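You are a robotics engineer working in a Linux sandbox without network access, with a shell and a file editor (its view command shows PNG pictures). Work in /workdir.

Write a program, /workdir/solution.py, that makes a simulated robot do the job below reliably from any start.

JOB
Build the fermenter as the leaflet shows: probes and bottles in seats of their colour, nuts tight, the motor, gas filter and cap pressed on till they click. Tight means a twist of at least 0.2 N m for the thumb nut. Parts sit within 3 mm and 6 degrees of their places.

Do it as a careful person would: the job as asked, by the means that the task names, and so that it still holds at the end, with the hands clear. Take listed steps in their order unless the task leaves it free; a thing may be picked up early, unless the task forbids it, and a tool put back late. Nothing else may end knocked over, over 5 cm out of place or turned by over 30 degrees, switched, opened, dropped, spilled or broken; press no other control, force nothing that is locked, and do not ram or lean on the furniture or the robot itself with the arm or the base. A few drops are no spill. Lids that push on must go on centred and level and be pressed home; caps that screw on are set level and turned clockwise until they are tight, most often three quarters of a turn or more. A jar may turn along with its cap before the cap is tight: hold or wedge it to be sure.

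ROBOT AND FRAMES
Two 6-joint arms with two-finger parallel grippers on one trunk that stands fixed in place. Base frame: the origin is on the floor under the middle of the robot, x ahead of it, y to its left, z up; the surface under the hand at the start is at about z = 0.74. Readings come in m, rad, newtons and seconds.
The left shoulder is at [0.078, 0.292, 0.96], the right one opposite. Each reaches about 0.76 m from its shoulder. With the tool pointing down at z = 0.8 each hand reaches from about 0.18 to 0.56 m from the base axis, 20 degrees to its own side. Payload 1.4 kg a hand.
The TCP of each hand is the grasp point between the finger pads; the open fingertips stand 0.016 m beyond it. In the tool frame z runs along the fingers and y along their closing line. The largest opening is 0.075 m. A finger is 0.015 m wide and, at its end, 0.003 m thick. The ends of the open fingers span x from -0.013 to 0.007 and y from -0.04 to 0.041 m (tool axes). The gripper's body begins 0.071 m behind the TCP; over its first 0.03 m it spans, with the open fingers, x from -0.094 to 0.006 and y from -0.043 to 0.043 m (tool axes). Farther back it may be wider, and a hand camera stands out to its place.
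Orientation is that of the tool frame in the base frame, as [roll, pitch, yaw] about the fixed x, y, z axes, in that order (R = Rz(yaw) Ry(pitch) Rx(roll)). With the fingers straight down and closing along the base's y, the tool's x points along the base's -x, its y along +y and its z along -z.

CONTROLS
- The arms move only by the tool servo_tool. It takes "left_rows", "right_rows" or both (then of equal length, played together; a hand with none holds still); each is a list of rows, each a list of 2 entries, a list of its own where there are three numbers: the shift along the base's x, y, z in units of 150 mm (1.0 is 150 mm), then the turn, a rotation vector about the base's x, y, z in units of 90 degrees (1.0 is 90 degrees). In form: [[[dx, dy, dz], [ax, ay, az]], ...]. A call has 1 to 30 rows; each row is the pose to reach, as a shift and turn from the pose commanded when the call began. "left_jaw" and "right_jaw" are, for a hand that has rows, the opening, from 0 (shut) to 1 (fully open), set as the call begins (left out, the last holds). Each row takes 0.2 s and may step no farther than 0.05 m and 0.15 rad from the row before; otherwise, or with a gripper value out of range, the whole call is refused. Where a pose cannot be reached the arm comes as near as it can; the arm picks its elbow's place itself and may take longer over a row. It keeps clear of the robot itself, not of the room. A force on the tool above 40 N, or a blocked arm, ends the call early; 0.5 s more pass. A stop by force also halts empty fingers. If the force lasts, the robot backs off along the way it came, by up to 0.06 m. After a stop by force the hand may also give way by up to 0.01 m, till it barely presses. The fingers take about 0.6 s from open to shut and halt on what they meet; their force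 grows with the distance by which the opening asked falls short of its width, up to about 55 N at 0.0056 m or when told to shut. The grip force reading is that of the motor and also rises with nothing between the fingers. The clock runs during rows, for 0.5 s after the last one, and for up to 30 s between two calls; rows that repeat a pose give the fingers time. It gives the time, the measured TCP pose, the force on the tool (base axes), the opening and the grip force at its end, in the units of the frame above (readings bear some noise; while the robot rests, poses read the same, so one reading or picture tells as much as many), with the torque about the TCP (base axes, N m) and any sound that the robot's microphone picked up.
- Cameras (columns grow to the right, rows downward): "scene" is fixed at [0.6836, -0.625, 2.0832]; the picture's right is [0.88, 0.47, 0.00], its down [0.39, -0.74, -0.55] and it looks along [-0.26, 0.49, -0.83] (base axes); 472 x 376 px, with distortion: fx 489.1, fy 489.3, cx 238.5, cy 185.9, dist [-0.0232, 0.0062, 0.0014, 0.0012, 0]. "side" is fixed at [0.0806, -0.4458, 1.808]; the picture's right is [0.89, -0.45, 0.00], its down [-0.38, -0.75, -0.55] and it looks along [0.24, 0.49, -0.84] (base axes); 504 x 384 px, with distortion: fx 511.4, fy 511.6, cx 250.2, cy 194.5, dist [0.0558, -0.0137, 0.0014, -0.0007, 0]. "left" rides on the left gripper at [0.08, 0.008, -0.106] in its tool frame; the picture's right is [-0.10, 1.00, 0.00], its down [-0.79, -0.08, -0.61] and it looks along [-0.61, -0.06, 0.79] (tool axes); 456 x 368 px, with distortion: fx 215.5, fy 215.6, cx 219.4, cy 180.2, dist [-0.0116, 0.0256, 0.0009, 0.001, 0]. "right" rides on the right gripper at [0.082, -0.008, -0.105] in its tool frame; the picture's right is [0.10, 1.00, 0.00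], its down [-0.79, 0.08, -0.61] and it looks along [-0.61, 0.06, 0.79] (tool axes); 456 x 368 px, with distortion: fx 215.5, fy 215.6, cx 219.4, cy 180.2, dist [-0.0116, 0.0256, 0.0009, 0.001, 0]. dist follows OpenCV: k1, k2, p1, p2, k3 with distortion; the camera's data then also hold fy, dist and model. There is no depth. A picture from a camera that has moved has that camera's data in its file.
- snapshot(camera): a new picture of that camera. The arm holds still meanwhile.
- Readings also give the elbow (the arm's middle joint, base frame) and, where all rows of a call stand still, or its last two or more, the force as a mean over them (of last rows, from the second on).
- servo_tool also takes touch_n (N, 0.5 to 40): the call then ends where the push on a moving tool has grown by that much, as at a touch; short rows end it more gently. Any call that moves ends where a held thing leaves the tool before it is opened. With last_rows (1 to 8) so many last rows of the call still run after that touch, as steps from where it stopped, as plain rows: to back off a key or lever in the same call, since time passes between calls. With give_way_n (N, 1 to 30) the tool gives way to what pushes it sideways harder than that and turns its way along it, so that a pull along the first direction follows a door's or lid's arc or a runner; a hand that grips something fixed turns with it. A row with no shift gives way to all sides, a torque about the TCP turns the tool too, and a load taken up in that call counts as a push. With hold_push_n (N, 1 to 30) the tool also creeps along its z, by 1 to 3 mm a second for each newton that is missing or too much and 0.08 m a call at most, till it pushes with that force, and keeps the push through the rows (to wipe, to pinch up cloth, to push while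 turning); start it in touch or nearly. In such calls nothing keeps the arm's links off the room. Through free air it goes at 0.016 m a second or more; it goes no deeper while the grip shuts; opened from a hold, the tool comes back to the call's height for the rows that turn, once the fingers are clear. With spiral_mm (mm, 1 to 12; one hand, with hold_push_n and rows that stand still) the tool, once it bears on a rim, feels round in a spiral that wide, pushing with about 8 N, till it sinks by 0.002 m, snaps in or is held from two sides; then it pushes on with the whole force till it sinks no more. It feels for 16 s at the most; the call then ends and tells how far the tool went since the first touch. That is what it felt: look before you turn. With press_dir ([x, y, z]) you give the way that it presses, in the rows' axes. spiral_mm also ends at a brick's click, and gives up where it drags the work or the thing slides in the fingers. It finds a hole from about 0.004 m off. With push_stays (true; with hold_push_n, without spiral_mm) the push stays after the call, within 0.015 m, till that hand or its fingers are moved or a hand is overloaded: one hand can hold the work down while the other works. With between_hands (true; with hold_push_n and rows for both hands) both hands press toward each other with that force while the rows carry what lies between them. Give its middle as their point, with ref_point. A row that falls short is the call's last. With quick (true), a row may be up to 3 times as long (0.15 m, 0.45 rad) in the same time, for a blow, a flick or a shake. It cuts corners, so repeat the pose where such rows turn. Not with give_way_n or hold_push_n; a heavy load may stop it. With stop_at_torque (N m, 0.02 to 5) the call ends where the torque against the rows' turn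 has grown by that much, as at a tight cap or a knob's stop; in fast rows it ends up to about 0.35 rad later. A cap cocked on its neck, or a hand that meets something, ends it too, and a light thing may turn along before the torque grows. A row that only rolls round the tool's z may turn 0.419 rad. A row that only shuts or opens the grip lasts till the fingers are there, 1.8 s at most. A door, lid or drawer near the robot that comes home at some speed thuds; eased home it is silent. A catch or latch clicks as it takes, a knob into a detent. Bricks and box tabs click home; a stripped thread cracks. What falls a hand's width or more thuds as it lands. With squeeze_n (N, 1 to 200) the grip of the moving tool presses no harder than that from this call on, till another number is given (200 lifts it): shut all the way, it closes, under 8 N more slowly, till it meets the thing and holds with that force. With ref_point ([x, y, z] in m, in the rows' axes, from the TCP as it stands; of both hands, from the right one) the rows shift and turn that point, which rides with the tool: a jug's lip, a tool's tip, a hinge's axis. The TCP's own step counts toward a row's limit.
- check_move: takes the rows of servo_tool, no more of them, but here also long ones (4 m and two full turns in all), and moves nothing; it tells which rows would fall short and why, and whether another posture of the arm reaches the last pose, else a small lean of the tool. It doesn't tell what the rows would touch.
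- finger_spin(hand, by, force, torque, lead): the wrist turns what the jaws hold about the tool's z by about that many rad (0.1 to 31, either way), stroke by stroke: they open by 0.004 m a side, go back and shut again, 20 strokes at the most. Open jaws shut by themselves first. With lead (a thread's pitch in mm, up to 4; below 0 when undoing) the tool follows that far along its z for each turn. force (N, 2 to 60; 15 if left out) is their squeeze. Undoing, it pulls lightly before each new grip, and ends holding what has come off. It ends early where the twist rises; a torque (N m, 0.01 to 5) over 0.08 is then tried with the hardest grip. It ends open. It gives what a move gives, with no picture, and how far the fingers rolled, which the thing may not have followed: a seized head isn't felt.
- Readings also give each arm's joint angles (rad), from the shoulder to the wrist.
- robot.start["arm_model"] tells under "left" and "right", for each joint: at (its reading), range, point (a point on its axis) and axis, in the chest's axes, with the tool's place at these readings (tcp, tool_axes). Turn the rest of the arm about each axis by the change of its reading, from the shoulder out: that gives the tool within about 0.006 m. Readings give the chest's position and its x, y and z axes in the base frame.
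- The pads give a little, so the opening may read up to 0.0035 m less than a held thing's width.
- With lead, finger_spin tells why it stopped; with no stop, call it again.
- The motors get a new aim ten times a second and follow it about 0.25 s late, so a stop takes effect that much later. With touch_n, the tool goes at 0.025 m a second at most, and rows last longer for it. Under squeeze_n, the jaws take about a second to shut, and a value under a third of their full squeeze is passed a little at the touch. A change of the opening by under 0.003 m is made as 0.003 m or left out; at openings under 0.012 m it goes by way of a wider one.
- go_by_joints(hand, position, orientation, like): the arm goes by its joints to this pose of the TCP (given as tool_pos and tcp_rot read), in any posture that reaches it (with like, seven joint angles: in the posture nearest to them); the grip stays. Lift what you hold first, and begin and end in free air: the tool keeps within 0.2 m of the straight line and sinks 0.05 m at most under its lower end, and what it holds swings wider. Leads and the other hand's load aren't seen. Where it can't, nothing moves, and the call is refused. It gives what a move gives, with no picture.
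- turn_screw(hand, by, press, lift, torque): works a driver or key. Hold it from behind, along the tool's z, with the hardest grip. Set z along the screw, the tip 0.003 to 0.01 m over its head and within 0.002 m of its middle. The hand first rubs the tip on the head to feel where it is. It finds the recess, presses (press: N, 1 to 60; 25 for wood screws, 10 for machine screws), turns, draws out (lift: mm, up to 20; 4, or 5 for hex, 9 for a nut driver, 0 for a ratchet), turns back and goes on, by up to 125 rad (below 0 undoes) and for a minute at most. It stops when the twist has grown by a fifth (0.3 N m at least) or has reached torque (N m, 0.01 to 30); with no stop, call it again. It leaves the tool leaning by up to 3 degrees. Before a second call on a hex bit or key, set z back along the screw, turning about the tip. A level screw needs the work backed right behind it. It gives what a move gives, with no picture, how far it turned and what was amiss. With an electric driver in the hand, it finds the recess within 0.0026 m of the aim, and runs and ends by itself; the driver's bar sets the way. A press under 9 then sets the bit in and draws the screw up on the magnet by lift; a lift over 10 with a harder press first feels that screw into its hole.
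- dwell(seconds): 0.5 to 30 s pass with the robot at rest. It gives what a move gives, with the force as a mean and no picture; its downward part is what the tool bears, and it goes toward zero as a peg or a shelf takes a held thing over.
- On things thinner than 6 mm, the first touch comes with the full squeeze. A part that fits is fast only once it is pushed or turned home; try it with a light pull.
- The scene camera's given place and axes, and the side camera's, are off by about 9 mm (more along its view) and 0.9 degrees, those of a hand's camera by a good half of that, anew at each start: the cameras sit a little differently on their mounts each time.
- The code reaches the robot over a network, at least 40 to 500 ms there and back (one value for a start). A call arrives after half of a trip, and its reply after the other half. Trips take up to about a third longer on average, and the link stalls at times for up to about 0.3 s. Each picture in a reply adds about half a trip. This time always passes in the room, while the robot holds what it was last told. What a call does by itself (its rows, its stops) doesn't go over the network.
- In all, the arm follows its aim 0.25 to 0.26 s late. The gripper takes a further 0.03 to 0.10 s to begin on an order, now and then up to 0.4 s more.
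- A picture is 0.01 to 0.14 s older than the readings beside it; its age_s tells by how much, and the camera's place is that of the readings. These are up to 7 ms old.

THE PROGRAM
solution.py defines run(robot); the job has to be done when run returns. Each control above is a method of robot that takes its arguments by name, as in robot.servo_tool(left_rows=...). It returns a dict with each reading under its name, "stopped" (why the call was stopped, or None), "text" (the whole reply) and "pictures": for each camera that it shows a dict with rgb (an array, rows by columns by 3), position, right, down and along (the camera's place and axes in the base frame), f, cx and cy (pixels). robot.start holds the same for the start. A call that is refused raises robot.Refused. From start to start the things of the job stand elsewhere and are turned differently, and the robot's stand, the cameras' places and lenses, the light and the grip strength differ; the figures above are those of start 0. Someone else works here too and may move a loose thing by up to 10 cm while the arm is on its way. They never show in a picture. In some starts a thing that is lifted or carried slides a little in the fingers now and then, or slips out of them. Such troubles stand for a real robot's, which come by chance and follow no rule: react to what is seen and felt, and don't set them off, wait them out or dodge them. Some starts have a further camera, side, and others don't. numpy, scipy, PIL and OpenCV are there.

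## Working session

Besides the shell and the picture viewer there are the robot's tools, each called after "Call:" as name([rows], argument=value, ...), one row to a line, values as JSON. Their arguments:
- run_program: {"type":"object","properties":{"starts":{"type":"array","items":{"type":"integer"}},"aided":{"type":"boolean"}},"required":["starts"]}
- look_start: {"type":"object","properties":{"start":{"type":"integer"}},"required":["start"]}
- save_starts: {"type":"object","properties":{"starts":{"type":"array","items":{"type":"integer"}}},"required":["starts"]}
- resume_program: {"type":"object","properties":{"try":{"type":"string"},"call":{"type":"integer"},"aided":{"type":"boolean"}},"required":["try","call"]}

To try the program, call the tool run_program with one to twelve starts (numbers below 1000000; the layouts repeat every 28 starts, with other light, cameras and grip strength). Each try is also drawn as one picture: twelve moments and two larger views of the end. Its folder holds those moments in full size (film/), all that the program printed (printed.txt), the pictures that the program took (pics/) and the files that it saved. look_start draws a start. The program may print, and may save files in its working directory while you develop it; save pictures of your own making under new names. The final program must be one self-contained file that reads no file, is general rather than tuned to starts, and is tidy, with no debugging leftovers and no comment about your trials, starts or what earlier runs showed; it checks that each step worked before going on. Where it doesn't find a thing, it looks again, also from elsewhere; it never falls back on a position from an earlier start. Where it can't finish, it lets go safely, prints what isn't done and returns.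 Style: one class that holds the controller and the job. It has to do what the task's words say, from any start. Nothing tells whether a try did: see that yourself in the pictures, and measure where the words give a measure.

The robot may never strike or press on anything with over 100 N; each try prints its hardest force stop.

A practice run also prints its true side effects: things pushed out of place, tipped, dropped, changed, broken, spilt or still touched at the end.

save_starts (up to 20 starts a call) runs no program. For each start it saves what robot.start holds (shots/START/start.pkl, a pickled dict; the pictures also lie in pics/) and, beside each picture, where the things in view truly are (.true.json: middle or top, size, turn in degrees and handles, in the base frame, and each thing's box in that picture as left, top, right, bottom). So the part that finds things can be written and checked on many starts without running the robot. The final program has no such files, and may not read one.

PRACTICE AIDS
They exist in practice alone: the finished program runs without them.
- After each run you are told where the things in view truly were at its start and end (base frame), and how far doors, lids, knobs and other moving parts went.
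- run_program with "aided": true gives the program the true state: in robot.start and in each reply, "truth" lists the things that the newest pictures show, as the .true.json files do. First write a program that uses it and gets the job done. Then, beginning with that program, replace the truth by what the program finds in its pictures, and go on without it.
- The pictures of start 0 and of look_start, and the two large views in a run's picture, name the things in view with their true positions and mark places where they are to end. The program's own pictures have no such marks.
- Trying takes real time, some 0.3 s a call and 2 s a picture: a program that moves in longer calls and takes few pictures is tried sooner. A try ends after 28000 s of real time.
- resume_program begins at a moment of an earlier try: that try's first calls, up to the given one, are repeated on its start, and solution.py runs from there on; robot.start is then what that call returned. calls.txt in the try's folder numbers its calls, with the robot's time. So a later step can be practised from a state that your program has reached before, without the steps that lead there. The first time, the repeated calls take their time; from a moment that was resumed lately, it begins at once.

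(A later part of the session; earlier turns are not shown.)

```bash
cd /workdir && cat src/c_paints.py src/d_vision.py
```

```text
# ---------------------------------------------------------------- paints

# Colours are (log brightness, red against green, blue against yellow), in pictures scaled so that
# the table shows TABLE_RGB. For each paint: its colour facing up, facing sideways, and the spread.
TABLE_RGB = np.array([0.33, 0.42, 0.53], np.float32)
PAINTS = {
    "unknown": ((-0.7, -0.07, 0.1), (-0.7, -0.07, 0.1), (0.7, 0.15, 0.25)),
    "void": ((-1.0, -0.1, 0.2), (-1.0, -0.1, 0.2), (0.7, 0.15, 0.25)),
    "table": ((-0.8, -0.19, 0.33), (-0.8, -0.19, 0.33), (0.3, 0.05, 0.08)),
    "paper": ((-0.5, -0.06, 0.06), (-0.6, -0.06, 0.06), (0.35, 0.05, 0.09)),
    "white": ((-0.37, -0.06, 0.06), (-0.64, -0.07, 0.09), (0.28, 0.05, 0.08)),
    "glass": ((-0.25, -0.1, 0.11), (-0.58, -0.12, 0.14), (0.22, 0.05, 0.08)),
    "steel": ((-0.6, -0.08, 0.1), (-0.9, -0.09, 0.13), (0.38, 0.05, 0.09)),
    "black": ((-1.54, -0.07, 0.1), (-1.8, -0.06, 0.08), (0.3, 0.07, 0.11)),
    "robot": ((-1.45, -0.07, 0.1), (-1.7, -0.07, 0.1), (0.35, 0.07, 0.1)),
    "hole": ((-1.6, -0.13, 0.2), (-1.6, -0.13, 0.2), (0.5, 0.12, 0.2)),
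    "red": ((-1.0, 0.85, -0.52), (-1.5, 0.81, -0.46), (0.35, 0.22, 0.18)),
    "maroon": ((-1.9, 0.6, -0.35), (-2.0, 0.6, -0.35), (0.5, 0.45, 0.3)),
    "orange": ((-0.82, 0.71, -0.8), (-1.2, 0.65, -0.69), (0.3, 0.14, 0.18)),
    "yellow": ((-0.76, 0.17, -0.92), (-0.97, 0.17, -0.88), (0.3, 0.09, 0.2)),
    "gold": ((-0.95, 0.2, -0.79), (-1.45, 0.12, -0.65), (0.42, 0.11, 0.22)),
    "beige": ((-0.6, 0.02, -0.2), (-0.95, 0.0, -0.15), (0.35, 0.06, 0.11)),
    "green": ((-1.2, -0.75, -0.11), (-1.38, -0.7, -0.12), (0.3, 0.17, 0.13)),
    "blue": ((-1.06, -0.32, 0.89), (-1.35, -0.28, 0.81), (0.3, 0.1, 0.16)),
}
PAINT = {name: number for number, name in enumerate(PAINTS)}
PAINT_TOP, PAINT_SIDE, PAINT_SPREAD = np.array(list(PAINTS.values()), np.float32).transpose(1, 0, 2)


# ---------------------------------------------------------------- shapes and rays

CELL, PLAN_CELL = 2 * MM, 3 * MM
MAP_CORNER = np.array([-0.1, -0.8])
MAP_SIZE = (520, 880)
WORK_AREA = (0.15, -0.66), (0.78, 0.84)
MARGINS = np.array([0, 2, 4, 8, 16, 28]) * MM


def make_shape(lathes=(), blocks=()):
    """A shape from turned profiles (x, y, [(r, z, paint)]) and convex blocks (corners, paint),
    both in mm, with sample points along its edges."""
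    bands, hulls, points, tangents, corners = [], [], [], [], []
    for x, y, profile in lathes:
        centre = np.array([x, y, 0]) * MM
        for (r0, z0, _), (r1, z1, paint) in zip(profile, profile[1:]):
            bands.append((x * MM, y * MM, r0 * MM, z0 * MM, r1 * MM, z1 * MM, PAINT[paint]))
        for r, z in dict.fromkeys((r, z) for r, z, _ in profile if r > 0):
            count = int(np.sqrt(round(r) + 1) * 9)
            angles = np.arange(count) * 2 * np.pi / count
            ring = np.c_[np.cos(angles), np.sin(angles), 0 * angles] * r * MM
            points.append(centre + ring + UP * z * MM)
            tangents.append(np.cross(UP, ring) * 2 * np.pi / count)
    for vertices, paint in blocks:
        vertices = np.array(vertices, float) * MM
        hull = ConvexHull(vertices)
        hulls.append((np.unique(hull.equations.round(6), axis=0), PAINT[paint]))
        corners.append(vertices)
        creases = sorted(sorted(set(hull.simplices[face]) & set(hull.simplices[other]))
                         for face, others in enumerate(hull.neighbors) for other in others
                         if face < other and hull.equations[face, :3] @ hull.equations[other, :3] < 0.8)
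        for a, b in vertices[creases]:
            count = int(length(b - a) / (5.03 * MM)) + 1
            points.append(a + np.outer(np.arange(count) + 0.5, b - a) / count)
            tangents.append(np.tile((b - a) / count, (count, 1)))
    cloud = np.vstack(points + corners)
    centre = (cloud.min(0) + cloud.max(0)) / 2
    skin = np.vstack([cloud[::4], cloud[::4] * (1, 1, 0)]) if cloud[:, 2].min() > 10 * MM else cloud[::3]
    return Record(bands=np.array(bands).reshape(-1, 7), hulls=hulls, points=np.vstack(points), skin=skin,
                  tangents=np.vstack(tangents), centre=centre, reach=length(cloud - centre).max(),
                  low=cloud.min(0) - MM, high=cloud.max(0) + MM, height=cloud[:, 2].max())


def box(x0, x1, y0, y1, z0, z1):
    return list(itertools.product((x0, x1), (y0, y1), (z0, z1)))


def tube(inner, outer, foot, top, paint, at=(0, 0)):
    corners = (inner, foot), (outer, foot), (outer, top), (inner, top), (inner, foot)
    return *at, [(r, z, paint) for r, z in corners]


def disc(radius, height, paint, at=(0, 0)):
    return *at, [(radius, height + 0.05, paint), (0, height + 0.05, paint)]


def stack(*levels, at=(0, 0), foot=0):
    """A solid profile from levels of (radius or a cone's two radii, top, paint)."""
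    profile = [(0, foot, levels[0][2])]
    for radii, top, paint in levels:
        lower, upper = np.broadcast_to(radii, 2)
        radius, height, below = profile[-1]
        if lower != radius:
            profile.append((lower, height, paint if lower > radius else below))
        profile.append((upper, top, paint))
    return *at, profile + [(0, *profile[-1][1:])]


def shape_edges(shape, eye):
    """Points and steps along the creases of a shape and its outlines as seen from a point."""
    points, tangents = [shape.points], [shape.tangents]
    for x, y, r0, z0, r1, z1, _ in shape.bands:
        if z1 - z0 < 1.7 * MM:
            continue
        cosine = (r0 + (r1 - r0) * (eye[2] - z0) / (z1 - z0)) / (np.hypot(eye[0] - x, eye[1] - y) + 1e-9)
        if abs(cosine) >= 1:
            continue
        count = int((z1 - z0) / (2.53 * MM)) + 1
        for side in (-1, 1):
            angle = np.arctan2(eye[1] - y, eye[0] - x) + side * np.arccos(cosine)
            c, s = np.cos(angle), np.sin(angle)
            step = np.array([(r1 - r0) * c, (r1 - r0) * s, z1 - z0]) / count
            points.append((x + r0 * c, y + r0 * s, z0) + (np.arange(count)[:, None] + 0.5) * step)
            tangents.append(np.broadcast_to(step, (count, 3)))
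    return np.vstack(points), np.vstack(tangents)


def cast_shape(shape, eye, rays):
    """Depth, paint and surface normal where rays first meet a shape (all in its frame)."""
    count = len(rays)
    depth, paint, normal = np.full(count, np.inf), np.zeros(count, int), np.zeros((count, 3))
    rows = np.arange(count)
    if len(shape.bands):
        x, y, r0, z0, r1, z1, paints = shape.bands.T
        ex, ey = eye[0] - x, eye[1] - y
        dx, dy, dz = rays[:, :1], rays[:, 1:2], rays[:, 2:]
        flat = z0 == z1
        slope = (r1 - r0) / np.where(flat, 1, z1 - z0)
        r_eye = r0 + slope * (eye[2] - z0)
        dd, de, ee = dx * dx + dy * dy, dx * ex + dy * ey, ex * ex + ey * ey
        a, b = dd - (slope * dz) ** 2, de - r_eye * slope * dz
        t = (-b - np.sign(z1 - z0) * np.sqrt(b * b - a * (ee - r_eye ** 2))) / a
        t = np.where(flat, (z0 - eye[2]) / dz, t)
        z, rr = eye[2] + t * dz, (dd * t + 2 * de) * t + ee
        within = np.where(flat, (rr - r0 * r0) * (rr - r1 * r1), (z - z0) * (z - z1)) <= 0
        t = np.where(within & (t > 0), t, np.inf)
        k = t.argmin(1)
        depth, paint = t[rows, k], paints[k].astype(int)
        outward = unit(np.c_[ex[k], ey[k]] + np.minimum(depth, 9)[:, None] * rays[:, :2])
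        normal = unit(np.c_[outward * (z1 - z0)[k, None], (r0 - r1)[k]])
    for planes, hull_paint in shape.hulls:
        rate = rays @ planes[:, :3].T
        t = -(planes[:, :3] @ eye + planes[:, 3]) / rate
        entry = np.where(rate < 0, t, -np.inf)
        k = entry.argmax(1)
        near = entry[rows, k]
        hit = (near > 0) & (near < np.where(rate >= 0, t, np.inf).min(1)) & (near < depth)
        depth[hit], paint[hit], normal[hit] = near[hit], hull_paint, planes[k[hit], :3]
    return depth, paint, normal


def cast(scene, camera, rays):
    """Depth, paint, normal and owner of what rays (camera axes, z = 1) meet in a scene, which
    is a list of (shape, pose)."""
    eye, rays = camera[:3, 3], rays @ camera[:3, :3].T
    with np.errstate(all="ignore"):
        depth = (TABLE_Z - eye[2]) / rays[:, 2]
        spot = eye[:2] + depth[:, None] * rays[:, :2]
        on_table = (depth > 0) & (abs(spot - (0.5, 0.1)) < (0.36, 0.8)).all(1)
        depth = np.where(on_table, depth, 9.0)
        paint = np.where(on_table, PAINT["table"], PAINT["unknown"])
        normal, owner = np.tile(UP, (len(rays), 1)), np.full(len(rays), -1)
        for index, (shape, frame) in enumerate(scene):
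            local_eye, local = (eye - frame[:3, 3]) @ frame[:3, :3], rays @ frame[:3, :3]
            t0, t1 = (shape.low - local_eye) / local, (shape.high - local_eye) / local
            near = np.flatnonzero(np.minimum(t0, t1).max(1).clip(0) < np.maximum(t0, t1).min(1))
            if len(near):
                t, p, n = cast_shape(shape, local_eye, local[near])
                first = t < depth[near] + np.where(owner[near] < 0, 0.02, 0)
                near = near[first]
                depth[near], paint[near], owner[near] = t[first], p[first], index
                normal[near] = n[first] @ frame[:3, :3].T
    return depth, paint, normal, owner


def top_view(shape, frame):
    """The map cells that a shape covers, with its height and paint in each."""
    corners = apply(frame, box(*np.c_[shape.low, shape.high].ravel()))
    (x0, y0), (x1, y1) = map_cells(corners.min(0)), map_cells(corners.max(0))
    cells = np.mgrid[x0:x1 + 1, y0:y1 + 1].reshape(2, -1).T
    eye = frame[:3, 3] + 30 * UP
    rays = np.c_[(cells * CELL + MAP_CORNER - eye[:2]) / 30, -np.ones(len(cells))]
    with np.errstate(all="ignore"):
        depth, paint, _ = cast_shape(shape, apply(inverse(frame), eye), rays @ frame[:3, :3])
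    hit = np.isfinite(depth)
    return cells[hit], eye[2] - depth[hit], paint[hit]


def map_cells(points):
    return np.clip(((points[..., :2] - MAP_CORNER) / CELL + 0.5).astype(int), 0, np.subtract(MAP_SIZE, 1))


def heights_at(relief, points):
    cells = map_cells(points)
    return relief[cells[..., 0], cells[..., 1]]


# ---------------------------------------------------------------- pictures

def project(view, points):
    return points[..., :2] / np.maximum(points[..., 2:], 1e-3) * view.focal + view.centre


def pixel_rays(view, pixels):
    return np.c_[(pixels - view.centre) / view.focal, np.ones(len(pixels))]


def in_picture(view, pixels, margin=0):
    return ((pixels >= margin) & (pixels <= view.size - 1 - margin)).all(-1)


def sample(image, pixels):
    """Image values at a two-dimensional array of pixel places."""
    return cv2.remap(image, pixels.astype(np.float32), None, cv2.INTER_LINEAR, borderMode=cv2.BORDER_REPLICATE)


def camera_pose(picture):
    axes = np.transpose([picture[key] for key in ("right", "down", "along")])
    return pose(picture["position"], Rotation.from_matrix(axes).as_matrix())


def make_view(picture):
    """An undistorted picture with its colours as (log brightness, red, blue) against the table's."""
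    focal = np.array([picture["f"], picture.get("fy", picture["f"])])
    centre = np.array([picture["cx"], picture["cy"]])
    matrix = np.array([[focal[0], 0, centre[0]], [0, focal[1], centre[1]], [0, 0, 1]])
    rgb = np.asarray(picture["rgb"], np.float32)
    size = rgb.shape[1::-1]
    maps = cv2.initUndistortRectifyMap(matrix, np.array(picture.get("dist", np.zeros(5)), float), None, matrix,
                                       size, cv2.CV_32FC1)
    rgb = cv2.GaussianBlur(cv2.remap(rgb, *maps, cv2.INTER_CUBIC, borderMode=cv2.BORDER_REPLICATE), (0, 0), 0.55)
    view = Record(focal=focal, centre=centre, matrix=matrix, size=np.array(size), camera=camera_pose(picture))
    pixels = np.mgrid[2:size[0]:4, 2:size[1]:4].reshape(2, -1).T
    logs = np.log(rgb[pixels[:, 1], pixels[:, 0]].clip(0) + 4)
    blueness = logs[:, 2] - logs[:, 0]
    usable = (abs(logs[:, 1] - logs[:, 0] - 0.53 * blueness) < 0.12) & (logs[:, 1] > 3.5) & (blueness < 0.85)
    usable &= (pixel_rays(view, pixels) @ view.camera[2, :3] < 0) | (usable.sum() < 50)
    if usable.sum() > 20:
        logs = logs[usable & (abs(blueness - np.percentile(blueness[usable], 93) + 0.04) < 0.08)]
    table = np.exp(np.median(logs, 0)) - 4
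    view.rgb = (rgb * TABLE_RGB / table).clip(0).astype(np.float32)
    red, green, blue = cv2.split(view.rgb)
    grey = (red + green + blue) / 3 + 0.04
    view.colour = cv2.merge([np.log(grey), (red - green) / grey, (blue - (red + green) / 2) / grey])
    return view


def remoteness(view, shape, frame):
    """How far off a shape is, with allowance for its size; infinite outside the picture."""
    x, y, z = middle = apply(inverse(view.camera) @ frame, shape.centre)
    return length(middle) - 2 * shape.reach if max(abs(x), 1.2 * abs(y)) < z + 1.5 * shape.reach else np.inf


def likeness(colour, mean, spread):
    return 1 / (1 + np.square(np.square((colour - mean) / spread).sum(-1) / 9))


def visible_edges(view, shape, frame, others):
    """The edge samples of a shape that show in a view, with the colours expected on their two
    sides and the rates at which a small move of the shape shifts them across the picture."""
    scene = [(shape, frame)] + others
    relative = inverse(view.camera) @ frame
    points, steps = shape_edges(shape, inverse(relative)[:3, 3])
    seen = apply(relative, points)
    pixels = project(view, seen)
    keep = np.flatnonzero(in_picture(view, pixels, 5) & (seen[:, 2] > 0.03))
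    keep = keep[cast(scene, view.camera, pixel_rays(view, pixels[keep]))[0] > seen[keep, 2] - 0.7 * MM]
    along = (project(view, apply(relative, points[keep] + 0.01 * steps[keep])) - pixels[keep]) * 100
    across = unit(along[:, ::-1] * (1, -1))
    beside = pixel_rays(view, np.vstack([pixels[keep] - 0.8 * across, pixels[keep] + 0.8 * across]))
    depth, paint, normal, owner = (np.stack(np.split(both, 2)) for both in cast(scene, view.camera, beside))
    good = (paint[0] != paint[1]) | (abs(normal[0, :, 2] - normal[1, :, 2]) > 0.6)
    good &= (depth.min(0) > seen[keep, 2] - 12 * MM) & (np.choose(depth.argmin(0), owner) == 0)
    good &= (paint != PAINT["void"]).all(0)
    keep, across, paint = keep[good], across[good], paint[:, good]
    colours = PAINT_SIDE[paint] + (PAINT_TOP[paint] - PAINT_SIDE[paint]) * normal[:, good, 2:]
    spreads = PAINT_SPREAD[paint]
    contrast = length((colours[1] - colours[0]) / np.hypot(*spreads))
    scaled = across * view.focal / seen[keep, 2:]
    gradient = np.c_[scaled, -(scaled * seen[keep, :2]).sum(1) / seen[keep, 2]] @ relative[:3, :3]
    return Record(pixels=pixels[keep], across=across, colours=colours, spreads=spreads,
                  weight=np.minimum(length(along[good]) / 4, 1) * np.clip(contrast / 2.5, 0.3, 1),
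                  rates=np.c_[gradient, np.cross(points[keep], gradient)])


def find_edges(view, edges, reach):
    """For each edge sample, the offsets and merits of the three likeliest edges within reach."""
    offsets = np.arange(-reach - 2, reach + 2.1, 0.5)
    spots = edges.pixels[:, None] + offsets[:, None] * edges.across[:, None]
    aside = edges.across[:, None, ::-1] * (0.7, -0.7)
    rgb = sample(view.rgb, spots + aside) + sample(view.rgb, spots - aside)
    colour = sample(view.colour, spots)
    brightest = colour[:, 2 * reach - 2:2 * reach + 11, 0].max(1)
    shade = min(np.median(brightest - edges.colours[..., 0].max(0)), 0)
    rise = rgb[:, 2:] - rgb[:, :-2]
    slope = np.sqrt(np.square(rise @ (0.3, 0.59, 0.11)) + 0.15 * np.square(rise).sum(-1))
    slope = slope[:, :-2] + 2 * slope[:, 1:-1] + slope[:, 2:]
    before, here, after = slope[:, 1:-3], slope[:, 2:-2], slope[:, 3:-1]
    peak = (here > before) & (here >= after)
    place = offsets[4:-4] + 0.25 * peak * (after - before) / np.maximum(2 * here - before - after, 1e-9)
    means, spreads = edges.colours[:, :, None] + (0.7 * shade, 0, 0), edges.spreads[:, :, None]
    step = means[1] - means[0]
    axis = step / np.square(spreads).sum(0)
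    contrast = ((colour[:, 7:-1] - colour[:, 1:-7]) * axis).sum(-1) / ((step * axis).sum(-1) + 1e-6)
    match = 0.15 + likeness(colour[:, :-8], means[0], spreads[0])
    match *= 0.15 + likeness(colour[:, 8:], means[1], spreads[1])
    sharp = here / (rgb[:, 4:-4].mean(-1) + 0.3)
    merit = peak * np.clip(contrast * 2, 0, 1) * np.minimum(match, 1) * np.clip((sharp - 0.04) / 0.12, 0, 1)
    best = np.argsort(-merit * np.exp(-0.5 * (offsets[4:-4] / reach) ** 2), 1)[:, :3]
    return np.take_along_axis(place, best, 1), np.take_along_axis(merit, best, 1)


def likeliest_move(edges, offsets, merits, spread):
    """The move of a shape, out of a shrinking cloud of random ones, that meets the most edges."""
    random = np.random.default_rng(0)
    some = random.permutation(len(offsets))[:200]
    rates, offsets, merits = edges.rates[some], offsets[some].T, (merits * edges.weight[:, None])[some].T
    values, vectors = np.linalg.eigh(spread)
    root = vectors * np.sqrt(values.clip(0))
    best, cloud = np.zeros((1, 6)), np.eye(6)
    for count in (600, 250, 250, 150, 150, 150):
        draws = np.vstack([np.zeros(6), best[0], random.multivariate_normal(best.mean(0), cloud, count)])
        shifts = draws @ (rates @ root).T
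        tolerance = 0.8 + 0.4 * shifts.std(0).mean()
        scores = (merits / (1 + ((offsets - shifts[:, None]) / tolerance) ** 2)).max(1).sum(1)
        best = draws[np.argsort(0.004 * np.square(draws).sum(1) - scores / edges.weight[some].sum())[:15]]
        cloud = 1.3 * np.cov(best.T) + 0.05 * cloud
    return root @ best[0]


def fit_shape(view, shape, frame, spread, others):
    """Fits a shape, whose pose is unsure by a covariance, to a view. Gives what the view says about
    the move (information, pull), how much edge should show (evidence) and the share that does."""
    move, unsure = np.zeros(6), spread
    for _ in range(4):
        edges = visible_edges(view, shape, frame @ pose(move[:3], move[3:]), others)
        if edges.weight.sum() < 3:
            return Record(evidence=0.0, support=0.0)
        rates, rows = edges.rates, np.arange(len(edges.rates))
        blur = np.sqrt(np.percentile((rates @ unsure * rates).sum(1), 90))
        offsets, merits = find_edges(view, edges, int(np.clip(2.5 * blur + 2, 3, 32)))
        step = likeliest_move(edges, offsets, merits, unsure) if blur > 1.5 else np.zeros(6)
        for tolerance in np.array([1.8, 1.2, 0.9, 0.9]) * max(1, blur / 5):
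            chances = merits * np.exp(-0.5 * ((offsets - (rates @ step)[:, None]) / tolerance) ** 2)
            trust = chances.max(1) * edges.weight
            weighted = rates.T * trust / (0.6 * tolerance) ** 2
            information, pull = weighted @ rates, weighted @ (offsets[rows, chances.argmax(1)] + rates @ move)
            step = np.linalg.solve(np.eye(6) + spread @ information, spread @ pull) - move
        move, unsure = move + step, unsure * 0.12
        if blur < 5 and abs(rates @ step).max() < 2:
            break
    return Record(move=move, information=information, pull=pull, evidence=edges.weight.sum(),
                  support=trust.sum() / edges.weight.sum(), shift=np.sqrt(np.mean((rates @ move) ** 2)))


def likely_places(views, shape, attitude, headings, taken, count):
    """The poses on the table, off the taken map cells, at which a shape's paints best match some views."""
    middle = np.array(MAP_SIZE) // 2
    cells, heights, paints = top_view(shape, pose((*(middle * CELL + MAP_CORNER), TABLE_Z)) @ attitude)
    covered = np.zeros(MAP_SIZE, np.uint8)
    covered[tuple(cells.T)] = 1
    around = np.argwhere(cv2.dilate(covered, np.ones((13, 13))) > cv2.dilate(covered, np.ones((7, 7))))
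    keys = paints * 1000 + (heights / max(6 * MM, np.ptp(heights) / 5)).astype(int)
    groups = sorted((keys == key for key in np.unique(keys)), key=np.sum)[-6:]
    layers = [(cells[group], np.median(heights[group]), paints[group][0], group.sum() ** 0.3)
              for group in groups if group.sum() > 12]
    layers.append((around, TABLE_Z, PAINT["table"], 0.4 * sum(layer[3] for layer in layers)))
    (x0, y0), (x1, y1) = WORK_AREA
    grid = np.moveaxis(np.mgrid[x0:x1:PLAN_CELL, y0:y1:PLAN_CELL], 0, -1)
    free, (rows, columns) = ~heights_at(taken, grid), grid.shape[:2]
    width = int(3 * length(cells - middle).max() * CELL / PLAN_CELL) + 3
    scores = np.zeros((len(headings), rows, columns), np.float32)
    for spots, height, paint, weight in layers:
        spots = (np.random.default_rng(0).permutation(spots)[:36] - middle) * CELL / PLAN_CELL
        plan = paint_plan(views, paint, height, free.shape)
        if paint != PAINT["table"]:
            plan -= 0.7 * cv2.blur(plan, (width, width)).clip(-0.25)
        plan = np.pad(np.float32(np.where(free, plan, -0.6) * weight / len(spots)), width)
        for score, heading in zip(scores, headings):
            for x, y in np.rint(spots @ hinge(UP, heading)[:2, :2].T).astype(int) + width:
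                score += plan[x:x + rows, y:y + columns]
    best = scores.max(0)
    for _ in range(count):
        x, y = np.unravel_index(best.argmax(), best.shape)
        yield pose((*grid[x, y], TABLE_Z), UP * headings[scores[:, x, y].argmax()]) @ attitude
        cv2.circle(best, (int(y), int(x)), 5 + width // 16, -99.0, -1)


def paint_plan(views, paint, height, size):
    """A map of the work area that tells how well the views agree that there is a paint at a height."""
    colour = 0.7 * PAINT_TOP[paint] + 0.3 * PAINT_SIDE[paint]
    scaling = np.c_[np.eye(3), -colour] / (PAINT_SPREAD[paint] * (4.5, 2.7, 2.7))[:, None]
    plane = np.array([[0, PLAN_CELL, WORK_AREA[0][0]], [PLAN_CELL, 0, WORK_AREA[0][1]], [0, 0, height], [0, 0, 1]])
    total = np.zeros((*size, 2), np.float32)
    for view in views:
        unlike = cv2.transform(np.square(cv2.transform(view.colour, scaling)), np.ones((1, 3)))
        votes = 1 / (1 + unlike * unlike) - 0.4
        warp = view.matrix @ (inverse(view.camera) @ plane)[:3]
        total += cv2.warpPerspective(cv2.merge([votes * view.open, view.open]), warp, size[::-1],
                                     flags=cv2.INTER_LINEAR | cv2.WARP_INVERSE_MAP)
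    return total[..., 0] / (total[..., 1] + 0.3)


def open_table(view, scene):
    """A weight for each pixel: how closely it shows a part of the table with nothing known on it."""
    grid = np.mgrid[1.5:view.size[0]:4, 1.5:view.size[1]:4]
    rays = pixel_rays(view, grid.reshape(2, -1).T)
    depth, _, _, owner = cast(scene, view.camera, rays)
    weight = ((owner < 0) * np.clip((0.75 - depth) / 0.4, 0, 1)).reshape(grid.shape[1:]).T
    return cv2.resize(cv2.erode(weight.astype(np.float32), np.ones((2, 2))), tuple(view.size))


def reliefs_of(tops):
    """Height maps of top views, widened by each of the margins."""
    relief = np.full(MAP_SIZE, TABLE_Z, np.float32)
    for cells, heights, _ in tops:
        np.maximum.at(relief, tuple(cells.T), heights.astype(np.float32))
    layers = [relief]
    for radius in np.rint(np.diff(MARGINS) / CELL).astype(int):
        brush = np.hypot(*np.mgrid[-radius:radius + 1, -radius:radius + 1]) < radius + 0.3
        layers.append(cv2.dilate(layers[-1], brush.astype(np.uint8)))
    return cv2.merge(layers)


def visibility(cameras, spots, relief):
    """How well each spot shows, past the hand and over a relief, from each pose of a hand camera."""
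    sights = cameras[:, None, :3, 3] - spots
    x, y, z = np.moveaxis(-sights @ cameras[:, :3, :3], -1, 0)
    shown = (abs(x) < 0.92 * z) & (y < -0.2 * z) & (y > -0.76 * z)
    which, spot = np.nonzero(shown)
    slopes = sights[which, spot] / sights[which, spot, 2:]
    for height in (0.02, 0.04, 0.06, 0.08, 0.095, 0.105, 0.13, 0.17):
        points = spots[spot] + height * slopes
        shown[which, spot] &= heights_at(relief, points) < points[:, 2]
    return shown * np.clip((0.62 - length(sights)) / 0.22, 0, 1)
```

```bash
cd /workdir && cat src/f_state.py src/g_motion.py
```

```text
def require(condition, complaint):
    if not condition:
        raise RuntimeError(complaint)


class Builder:
    """The controller and the job."""

    def __init__(self, robot):
        self.robot = robot
        self.random = np.random.default_rng(0)
        self.nodes, self.covariance, self.views = [], np.zeros((0, 0)), []
        self.arms = [self.add_arm(name, robot.start) for name in HANDS]
        self.read(robot.start)
        for arm in self.arms:
            arm.camera.local = inverse(forward(arm.chain, arm.joints)) @ camera_pose(robot.start["pictures"][arm.name])
        self.things = [self.add_thing(name) for name in ("robot", "base", "rack", "leaflet")]
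        self.trunk, self.base, self.rack, self.leaflet = self.things
        self.trunk.known = True
        self.attach(self.trunk, None, pose(UP * TABLE_Z), doubt((1, 1, 1), (1, 1, 2)))
        self.parts = [self.add_thing(part.name, part) for part in LEAFLET]
        self.things += self.parts

    # ------------------------------------------------------------ what is where (the Kalman filter)

    def add_node(self, parent, spread, **fields):
        node = Record(slot=slice(len(self.covariance), len(self.covariance) + 6), basis=np.eye(6), **fields)
        self.nodes.append(node)
        self.covariance = np.pad(self.covariance, (0, 6))
        self.attach(node, parent, np.eye(4), spread)
        return node

    def add_thing(self, name, part=None):
        return self.add_node(None, 0, name=name, part=part, shape=SHAPES[name], known=False, seen=False, done=False,
                             play=None, top=None, top_frame=0)

    def add_arm(self, name, start):
        """An arm is a chain of nodes, one for each kind of error, from its stand to its camera."""
        chain = make_chain(start["arm_model"][name], start["chest position"])
        stand = self.add_node(None, doubt((8, 4, 3), (5, 14, 5), pose(chain.points[0])))
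        links = self.add_node(stand, doubt(12, 45))
        flange = self.add_node(links, doubt(1.5, 6))
        tool = self.add_node(flange, WOBBLE)
        camera = self.add_node(tool, doubt((4, 4, 7), 6))
        return Record(name=name, chain=chain, stand=stand, links=links, flange=flange, tool=tool, camera=camera,
                      joints=chain.at, aim=chain.at, offsets=np.zeros(6), slack=np.zeros(6), held=None,
                      lag=np.array([FRICTION_LAG, FRICTION_LAG]), in_step=False, parked=False)

    def attach(self, node, parent, local, spread):
        """Sets a node anew, forgetting what was known of it."""
        node.parent, node.local = parent, local
        self.covariance[node.slot] = self.covariance[:, node.slot] = 0
        self.covariance[node.slot, node.slot] = spread

    def rates(self, node):
        """How the errors of all nodes move one of them."""
        rates = np.zeros((6, len(self.covariance)))
        while node:
            rates[:, node.slot] = adjoint(frame_of(node)) @ node.basis
            node = node.parent
        return rates

    def bending(self, arm, joints):
        """How far the joints truly stand from their readings."""
        return arm.offsets + arm.slack + SAG * joint_rates(arm.chain, joints, HAND_MIDDLE)[..., 2]

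    def pose_links(self, arm):
        joints = arm.joints + self.bending(arm, arm.joints)
        arm.links.local = forward(arm.chain, joints)
        rates = joint_rates(arm.chain, joints, (0, 0, 0)).reshape(6, 2, 3)
        arm.links.basis = (rates @ arm.links.local[:3, :3]).reshape(6, 6).T

    def tools_at(self, arm, joints):
        bent = joints + self.bending(arm, joints)
        return arm.stand.local @ forward(arm.chain, bent) @ arm.flange.local @ arm.tool.local

    def joints_for(self, arm, tools):
        bent = backward(arm.chain, inverse(arm.stand.local) @ tools @ inverse(arm.flange.local @ arm.tool.local))
        return bent - self.bending(arm, bent - self.bending(arm, bent))

    def read(self, reply):
        """Takes in a reply's readings. What was learnt of an arm's wobble fades as it moves."""
        for arm in self.arms:
            reading = {key.removeprefix(arm.name + "_"): value for key, value in reply.items()}
            tool = pose(reading["tool_pos"], Rotation.from_euler("xyz", reading["tcp_rot"]).as_matrix())
            joints = np.array(reading["joint angles"])[JOINTS]
            joints += np.clip(backward(arm.chain, tool) - joints, -0.006, 0.006)
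            moved, arm.joints = joints - arm.joints, joints
            arm.slack = np.clip(arm.slack - moved, -BACKLASH, BACKLASH)
            arm.opening, arm.force, arm.moment = reading["opening"], reading["ft_force"], reading["moment"]
            keep, wobble = np.exp(-length(moved) / 0.8), arm.tool
            wobble.local = pose(keep * wobble.local[:3, 3], keep * rotation_vector(wobble.local))
            self.covariance[wobble.slot] *= keep
            self.covariance[:, wobble.slot] *= keep
            self.covariance[wobble.slot, wobble.slot] += (1 - keep ** 2) * WOBBLE
            self.pose_links(arm)

    def scene(self, view, without=None):
        things = [(thing.shape, frame_of(thing)) for thing in self.things if thing.known and thing is not without]
        return things + [(shape, view.camera @ view.tool) for shape in view.hand]

    def spread_in_view(self, arm, node, frame):
        """How the errors of all nodes move a node against a camera, and the covariance of that."""
        rates = adjoint(inverse(frame)) @ (self.rates(node) - self.rates(arm.camera))
        return rates, rates @ self.covariance @ rates.T

    def correct(self, rates, spread, fit):
        gain = self.covariance @ rates.T @ inverse(np.eye(6) + fit.information @ spread)
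        change = gain @ fit.pull
        self.covariance -= gain @ fit.information @ (rates @ self.covariance)
        self.covariance = (self.covariance + self.covariance.T) / 2
        for node in self.nodes:
            node.local = node.local @ pose(*change[node.slot].reshape(2, 3))
        for arm in self.arms:
            arm.offsets = arm.offsets + change[arm.links.slot]
            self.pose_links(arm)

    def observe(self, arm, view, thing):
        """Fits a thing to the newest view, and corrects everything by it if it shows as it should."""
        frame, others = frame_of(thing), self.scene(view, thing)
        rates, spread = self.spread_in_view(arm, thing, frame)
        distance = length(apply(frame, thing.shape.centre) - view.camera[:3, 3])
        spread += doubt(distance, distance / thing.shape.reach, pose(thing.shape.centre)) * 0.4
        fit = fit_shape(view, thing.shape, frame, spread, others)
        if thing.play is not None and fit.evidence > 8 and (thing is arm.held or fit.support < 0.6):
            shifted = fit_shape(view, thing.shape, frame, spread + thing.play, others)
            if shifted.support > max(fit.support + 0.03 + 1 / fit.evidence, 0.5):
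                fit, spread = shifted, spread + thing.play
                self.covariance[thing.slot, thing.slot] += thing.play
        thing.seen = fit.support > 0.38 and fit.support > min(0.36 + 0.02 * fit.shift, 0.56)
        thing.missed = fit.support < 0.25 and fit.evidence > 10 and distance < 0.35
        if thing.seen:
            self.correct(rates, spread, fit)
            view.camera = frame_of(arm.camera)
        return fit

    def look(self, arm):
        """Takes a picture and corrects everything by the known things in it."""
        view = make_view(self.robot.snapshot(camera=arm.name)["pictures"][arm.name])
        view.camera, view.tool, view.arm = frame_of(arm.camera), inverse(arm.camera.local), arm
        view.hand = finger_shape(arm.opening), palm_shape(arm.opening)
        for thing in [self.base, self.rack, *self.parts]:
            thing.seen = thing.missed = False
            if thing.known and remoteness(view, thing.shape, frame_of(thing)) < 0.35:
                self.observe(arm, view, thing)
        view.spread = self.spread_in_view(arm, None, np.eye(4))[1]
        return view

    # ------------------------------------------------------------ moving an arm

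    def play(self, arm, aims, opening=None, **options):
        """Sends joint aims as rows of tool poses. Returns the text of the replies."""
        aims = np.clip(aims, arm.chain.low, arm.chain.high)
        aims = even_rows(arm.chain, [arm.aim, *aims], 47 * MM)
        if opening is not None:
            options[arm.name + "_jaw"] = float(np.clip(opening / FULL_OPENING, 0, 1))
        arm.parked, text = False, ""
        for batch in np.array_split(aims, (len(aims) + 23) // 24):
            start, tools = forward(arm.chain, arm.aim), forward(arm.chain, batch)
            shifts, turns = tools[:, :3, 3] - start[:3, 3], rotation_vector(tools @ inverse(start))
            options[arm.name + "_rows"] = np.stack([shifts / 0.15, turns / (90 * DEG)], 1).tolist()
            reply = self.robot.servo_tool(**options)
            self.read(reply)
            arm.aim, text = batch[-1], text + reply["text"]
            if reply["stopped"] or any("out of reach" in key for key in reply):
                arm.aim, arm.in_step = arm.joints, False
                raise RuntimeError(f"the {arm.name} arm was stopped: {reply['stopped'] or 'out of reach'}")
        return text

    def fall_in_step(self, arm):
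        """Rows count from the commanded pose, so that pose is first set to a known one."""
        aim = np.clip(arm.joints, arm.chain.low, arm.chain.high)
        tool = forward(arm.chain, aim)
        angles = Rotation.from_matrix(tool[:3, :3]).as_euler("xyz")
        self.read(self.robot.go_by_joints(hand=arm.name, position=tool[:3, 3].tolist(), orientation=angles.tolist(),
                                          like=np.insert(aim, 2, 0).tolist()))
        arm.aim, arm.in_step = aim, True

    def bias(self, arm, joints, push=0.0):
        """How far the soft joints are aimed past their places to bear what is held and to push it down."""
        if not arm.held:
            return -push * joint_rates(arm.chain, joints, PINCH)[..., 2] / STIFFNESS
        middle = apply(arm.held.local, (0, 0, arm.held.shape.centre[2]))
        return (arm.held.part.weight - push) * joint_rates(arm.chain, joints, middle)[..., 2] / STIFFNESS

    def glide(self, arm, path, stride, opening=None, free=True):
        """Follows a path of joint angles with each aim ahead by its joint's friction, which free moves measure."""
        rows = even_rows(arm.chain, [arm.joints, *path], stride)
        steps = np.diff([arm.joints, *rows], axis=0)
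        ways = np.clip(steps / 0.0008, -1, 1)
        centred = rows + self.bias(arm, rows)
        aims = centred + ways * np.where(ways > 0, *arm.lag)
        self.play(arm, [*aims, aims[-1], aims[-1], centred[-1]], opening)
        if free:
            short = np.clip((rows[-1] - arm.joints) * ways[-1], -0.008, 0.008)
            steady = np.array([(steps[-3:] > 0.004).all(0), (steps[-3:] < -0.004).all(0)]) & (len(rows) > 2)
            arm.lag = np.clip(arm.lag + 0.4 * short * steady, 0, 2.5 * FRICTION_LAG)

    def slide(self, arm, goal, stride=10 * MM, opening=None, free=True):
        """Moves the tool straight to a pose."""
        start = frame_of(arm.tool)
        move = inverse(start) @ goal
        shares = np.linspace(0, 1, int(length(move[:3, 3]) / stride) + 2)[1:]
        tools = np.array([start @ pose(share * move[:3, 3], share * rotation_vector(move)) for share in shares])
        self.glide(arm, self.joints_for(arm, tools), 1.2 * stride, opening, free)

    def steer(self, arm, miss, tolerance, joints=WRIST[:2]):
        """Nudges wrist joints, which yield smoothly to short pulses, until a function of the tool pose is near zero."""
        threshold = np.full(len(joints), 0.009)
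        for _ in range(8):
            misses = np.array([miss(tool) for tool in self.tools_at(arm, arm.joints + 1e-3 * np.eye(7, 6))])
            if length(misses[6]) < tolerance:
                break
            wanted = np.clip(np.linalg.solve((misses[joints] - misses[6]).T, -1e-3 * misses[6]), -0.04, 0.04)
            pulse, before = np.zeros(6), arm.joints
            pulse[joints] = (wanted / 0.7 + np.sign(wanted) * threshold) * (abs(wanted) > 2 * tolerance)
            self.play(arm, before + self.bias(arm, before) + np.outer((1, 1, 0.3), pulse))
            short = (wanted - (arm.joints - before)[joints]) * np.sign(pulse[joints])
            threshold = np.clip(threshold + np.clip(1.2 * short, -0.003, 0.003), 0.003, 0.03)

    def set_jaws(self, arm, opening, squeeze=200):
        """Moves the fingers while the arm rests without strain."""
        self.play(arm, [arm.joints] * (8 if opening == 0 else 4), opening, squeeze_n=squeeze)

    def reliefs(self, without=None):
        things = [thing for thing in self.things
                  if thing.known and thing is not without and all(thing is not arm.held for arm in self.arms)]
        for thing in things:
            frame = frame_of(thing)
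            if abs((frame - thing.top_frame) * (0.1, 0.1, 0.1, 1)).max() > 0.5 * MM:
                thing.top, thing.top_frame = top_view(thing.shape, frame), frame
        return reliefs_of(thing.top for thing in things)

    def hazard(self, arm, joints, opening, reliefs, passing=False):
        """The cost of how near the arm comes to things, at each of some joint angles."""
        points, shares = hand_points(opening)
        tools, moves = self.tools_at(arm, joints), link_moves(arm.chain, joints)
        cost = crowding(reliefs, scatter(tools, points), 1.0 if passing else shares)
        cost += crowding(reliefs, scatter(arm.stand.local @ moves[ELBOW], forearm_points(arm.chain)))
        near = np.flatnonzero(tools[:, 0, 3] < 0.33)
        as_read = scatter(moves[-1][near] @ arm.chain.tool, points)
        cost[near] += CROWDING_COST[-1] * (abs(as_read - TRUNK_MIDDLE) < TRUNK_GUARD).all(2).any(1)
        if passing and arm.held:
            cost += crowding(reliefs, scatter(tools @ arm.held.local, arm.held.shape.skin))
        return cost

    def awkwardness(self, arm, tools, opening, reliefs, passing=False):
        """The cost of tool poses, for the joints and for what stands near; infinite where one won't do."""
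        joints = self.joints_for(arm, tools)
        room = joint_room(arm.chain, joints)
        cost = np.where(room > 0.04, 5 * np.clip(1 - room / 0.25, 0, 1) ** 2, np.inf)
        cost += 4 * (joints[:, 4] - np.pi / 2) ** 2
        for batch in np.array_split(np.flatnonzero(room > 0.04), len(tools) // 300 + 1):
            if len(batch):
                cost[batch] += self.hazard(arm, joints[batch], opening, reliefs, passing)
        return np.where(cost < CROWDING_COST[-1], cost, np.inf)

    def travel(self, arm, goal, opening=None):
        """Takes the tool up, across and down to a pose, with the other arm out of the way."""
        for other in self.arms:
            if other is not arm:
                self.park(other)
        self.cross(arm, goal, opening)

    def park(self, arm):
        if not arm.parked:
            side = np.sign(arm.chain.points[0, 1])
            self.cross(arm, pose((0.22, 0.56 * side, 1.04)) @ pointing(side, 0.3))
            arm.parked = True

    def ladder(self, arm, tool):
        """Joint angles that lift the tool straight up in steps, leaning it outward where reach runs short."""
        foot = apply(tool @ arm.held.local, (0, 0, 0)) if arm.held else tool[:3, 3]
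        across = unit(np.cross(UP, foot - arm.chain.points[0]))
        leaning = hinge(across, -np.arange(0, 60, 2) * DEG, foot) @ tool
        rungs, lean = [self.joints_for(arm, tool)], 0
        for lift in np.arange(RUNG, 1.25 - tool[2, 3], RUNG):
            joints = self.joints_for(arm, raised(leaning[lean:], lift))
            within = np.flatnonzero(joint_room(arm.chain, joints) > 0.04)
            if not len(within):
                break
            rungs.append(joints[within[0]])
            lean += within[0]
        return np.array(rungs)

    def cross(self, arm, goal, opening=None):
        if not arm.in_step:
            self.fall_in_step(arm)
        start, reliefs, width = frame_of(arm.tool), self.reliefs(), max(arm.opening, opening or 0)
        up, down = self.ladder(arm, start), self.ladder(arm, goal)
        climbs = [np.cumsum(self.hazard(arm, rungs, width, reliefs, True) + 0.02) for rungs in (up, down)]
        routes = {}
        for height in np.arange(min(start[2, 3], goal[2, 3]), 1.25, RUNG):
            i, j = (int(np.clip(round((height - tool[2, 3]) / RUNG), 0, len(rungs) - 1))
                    for tool, rungs in ((start, up), (goal, down)))
            hazard = self.hazard(arm, even_rows(arm.chain, [up[i], down[j]], 12 * MM), width, reliefs, True)
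            routes[i, j] = climbs[0][i] + 2 * hazard.sum() + climbs[1][j]
            if not hazard.any():
                break
        i, j = min(routes, key=routes.get)
        if opening is not None and opening > arm.opening + 3 * MM and climbs[0][0] > 1 and i > 0:
            self.glide(arm, up[1:i + 1], 35 * MM)
            i = 0
        self.glide(arm, [*up[1:i + 1], *down[j::-1]], 35 * MM, opening)
```

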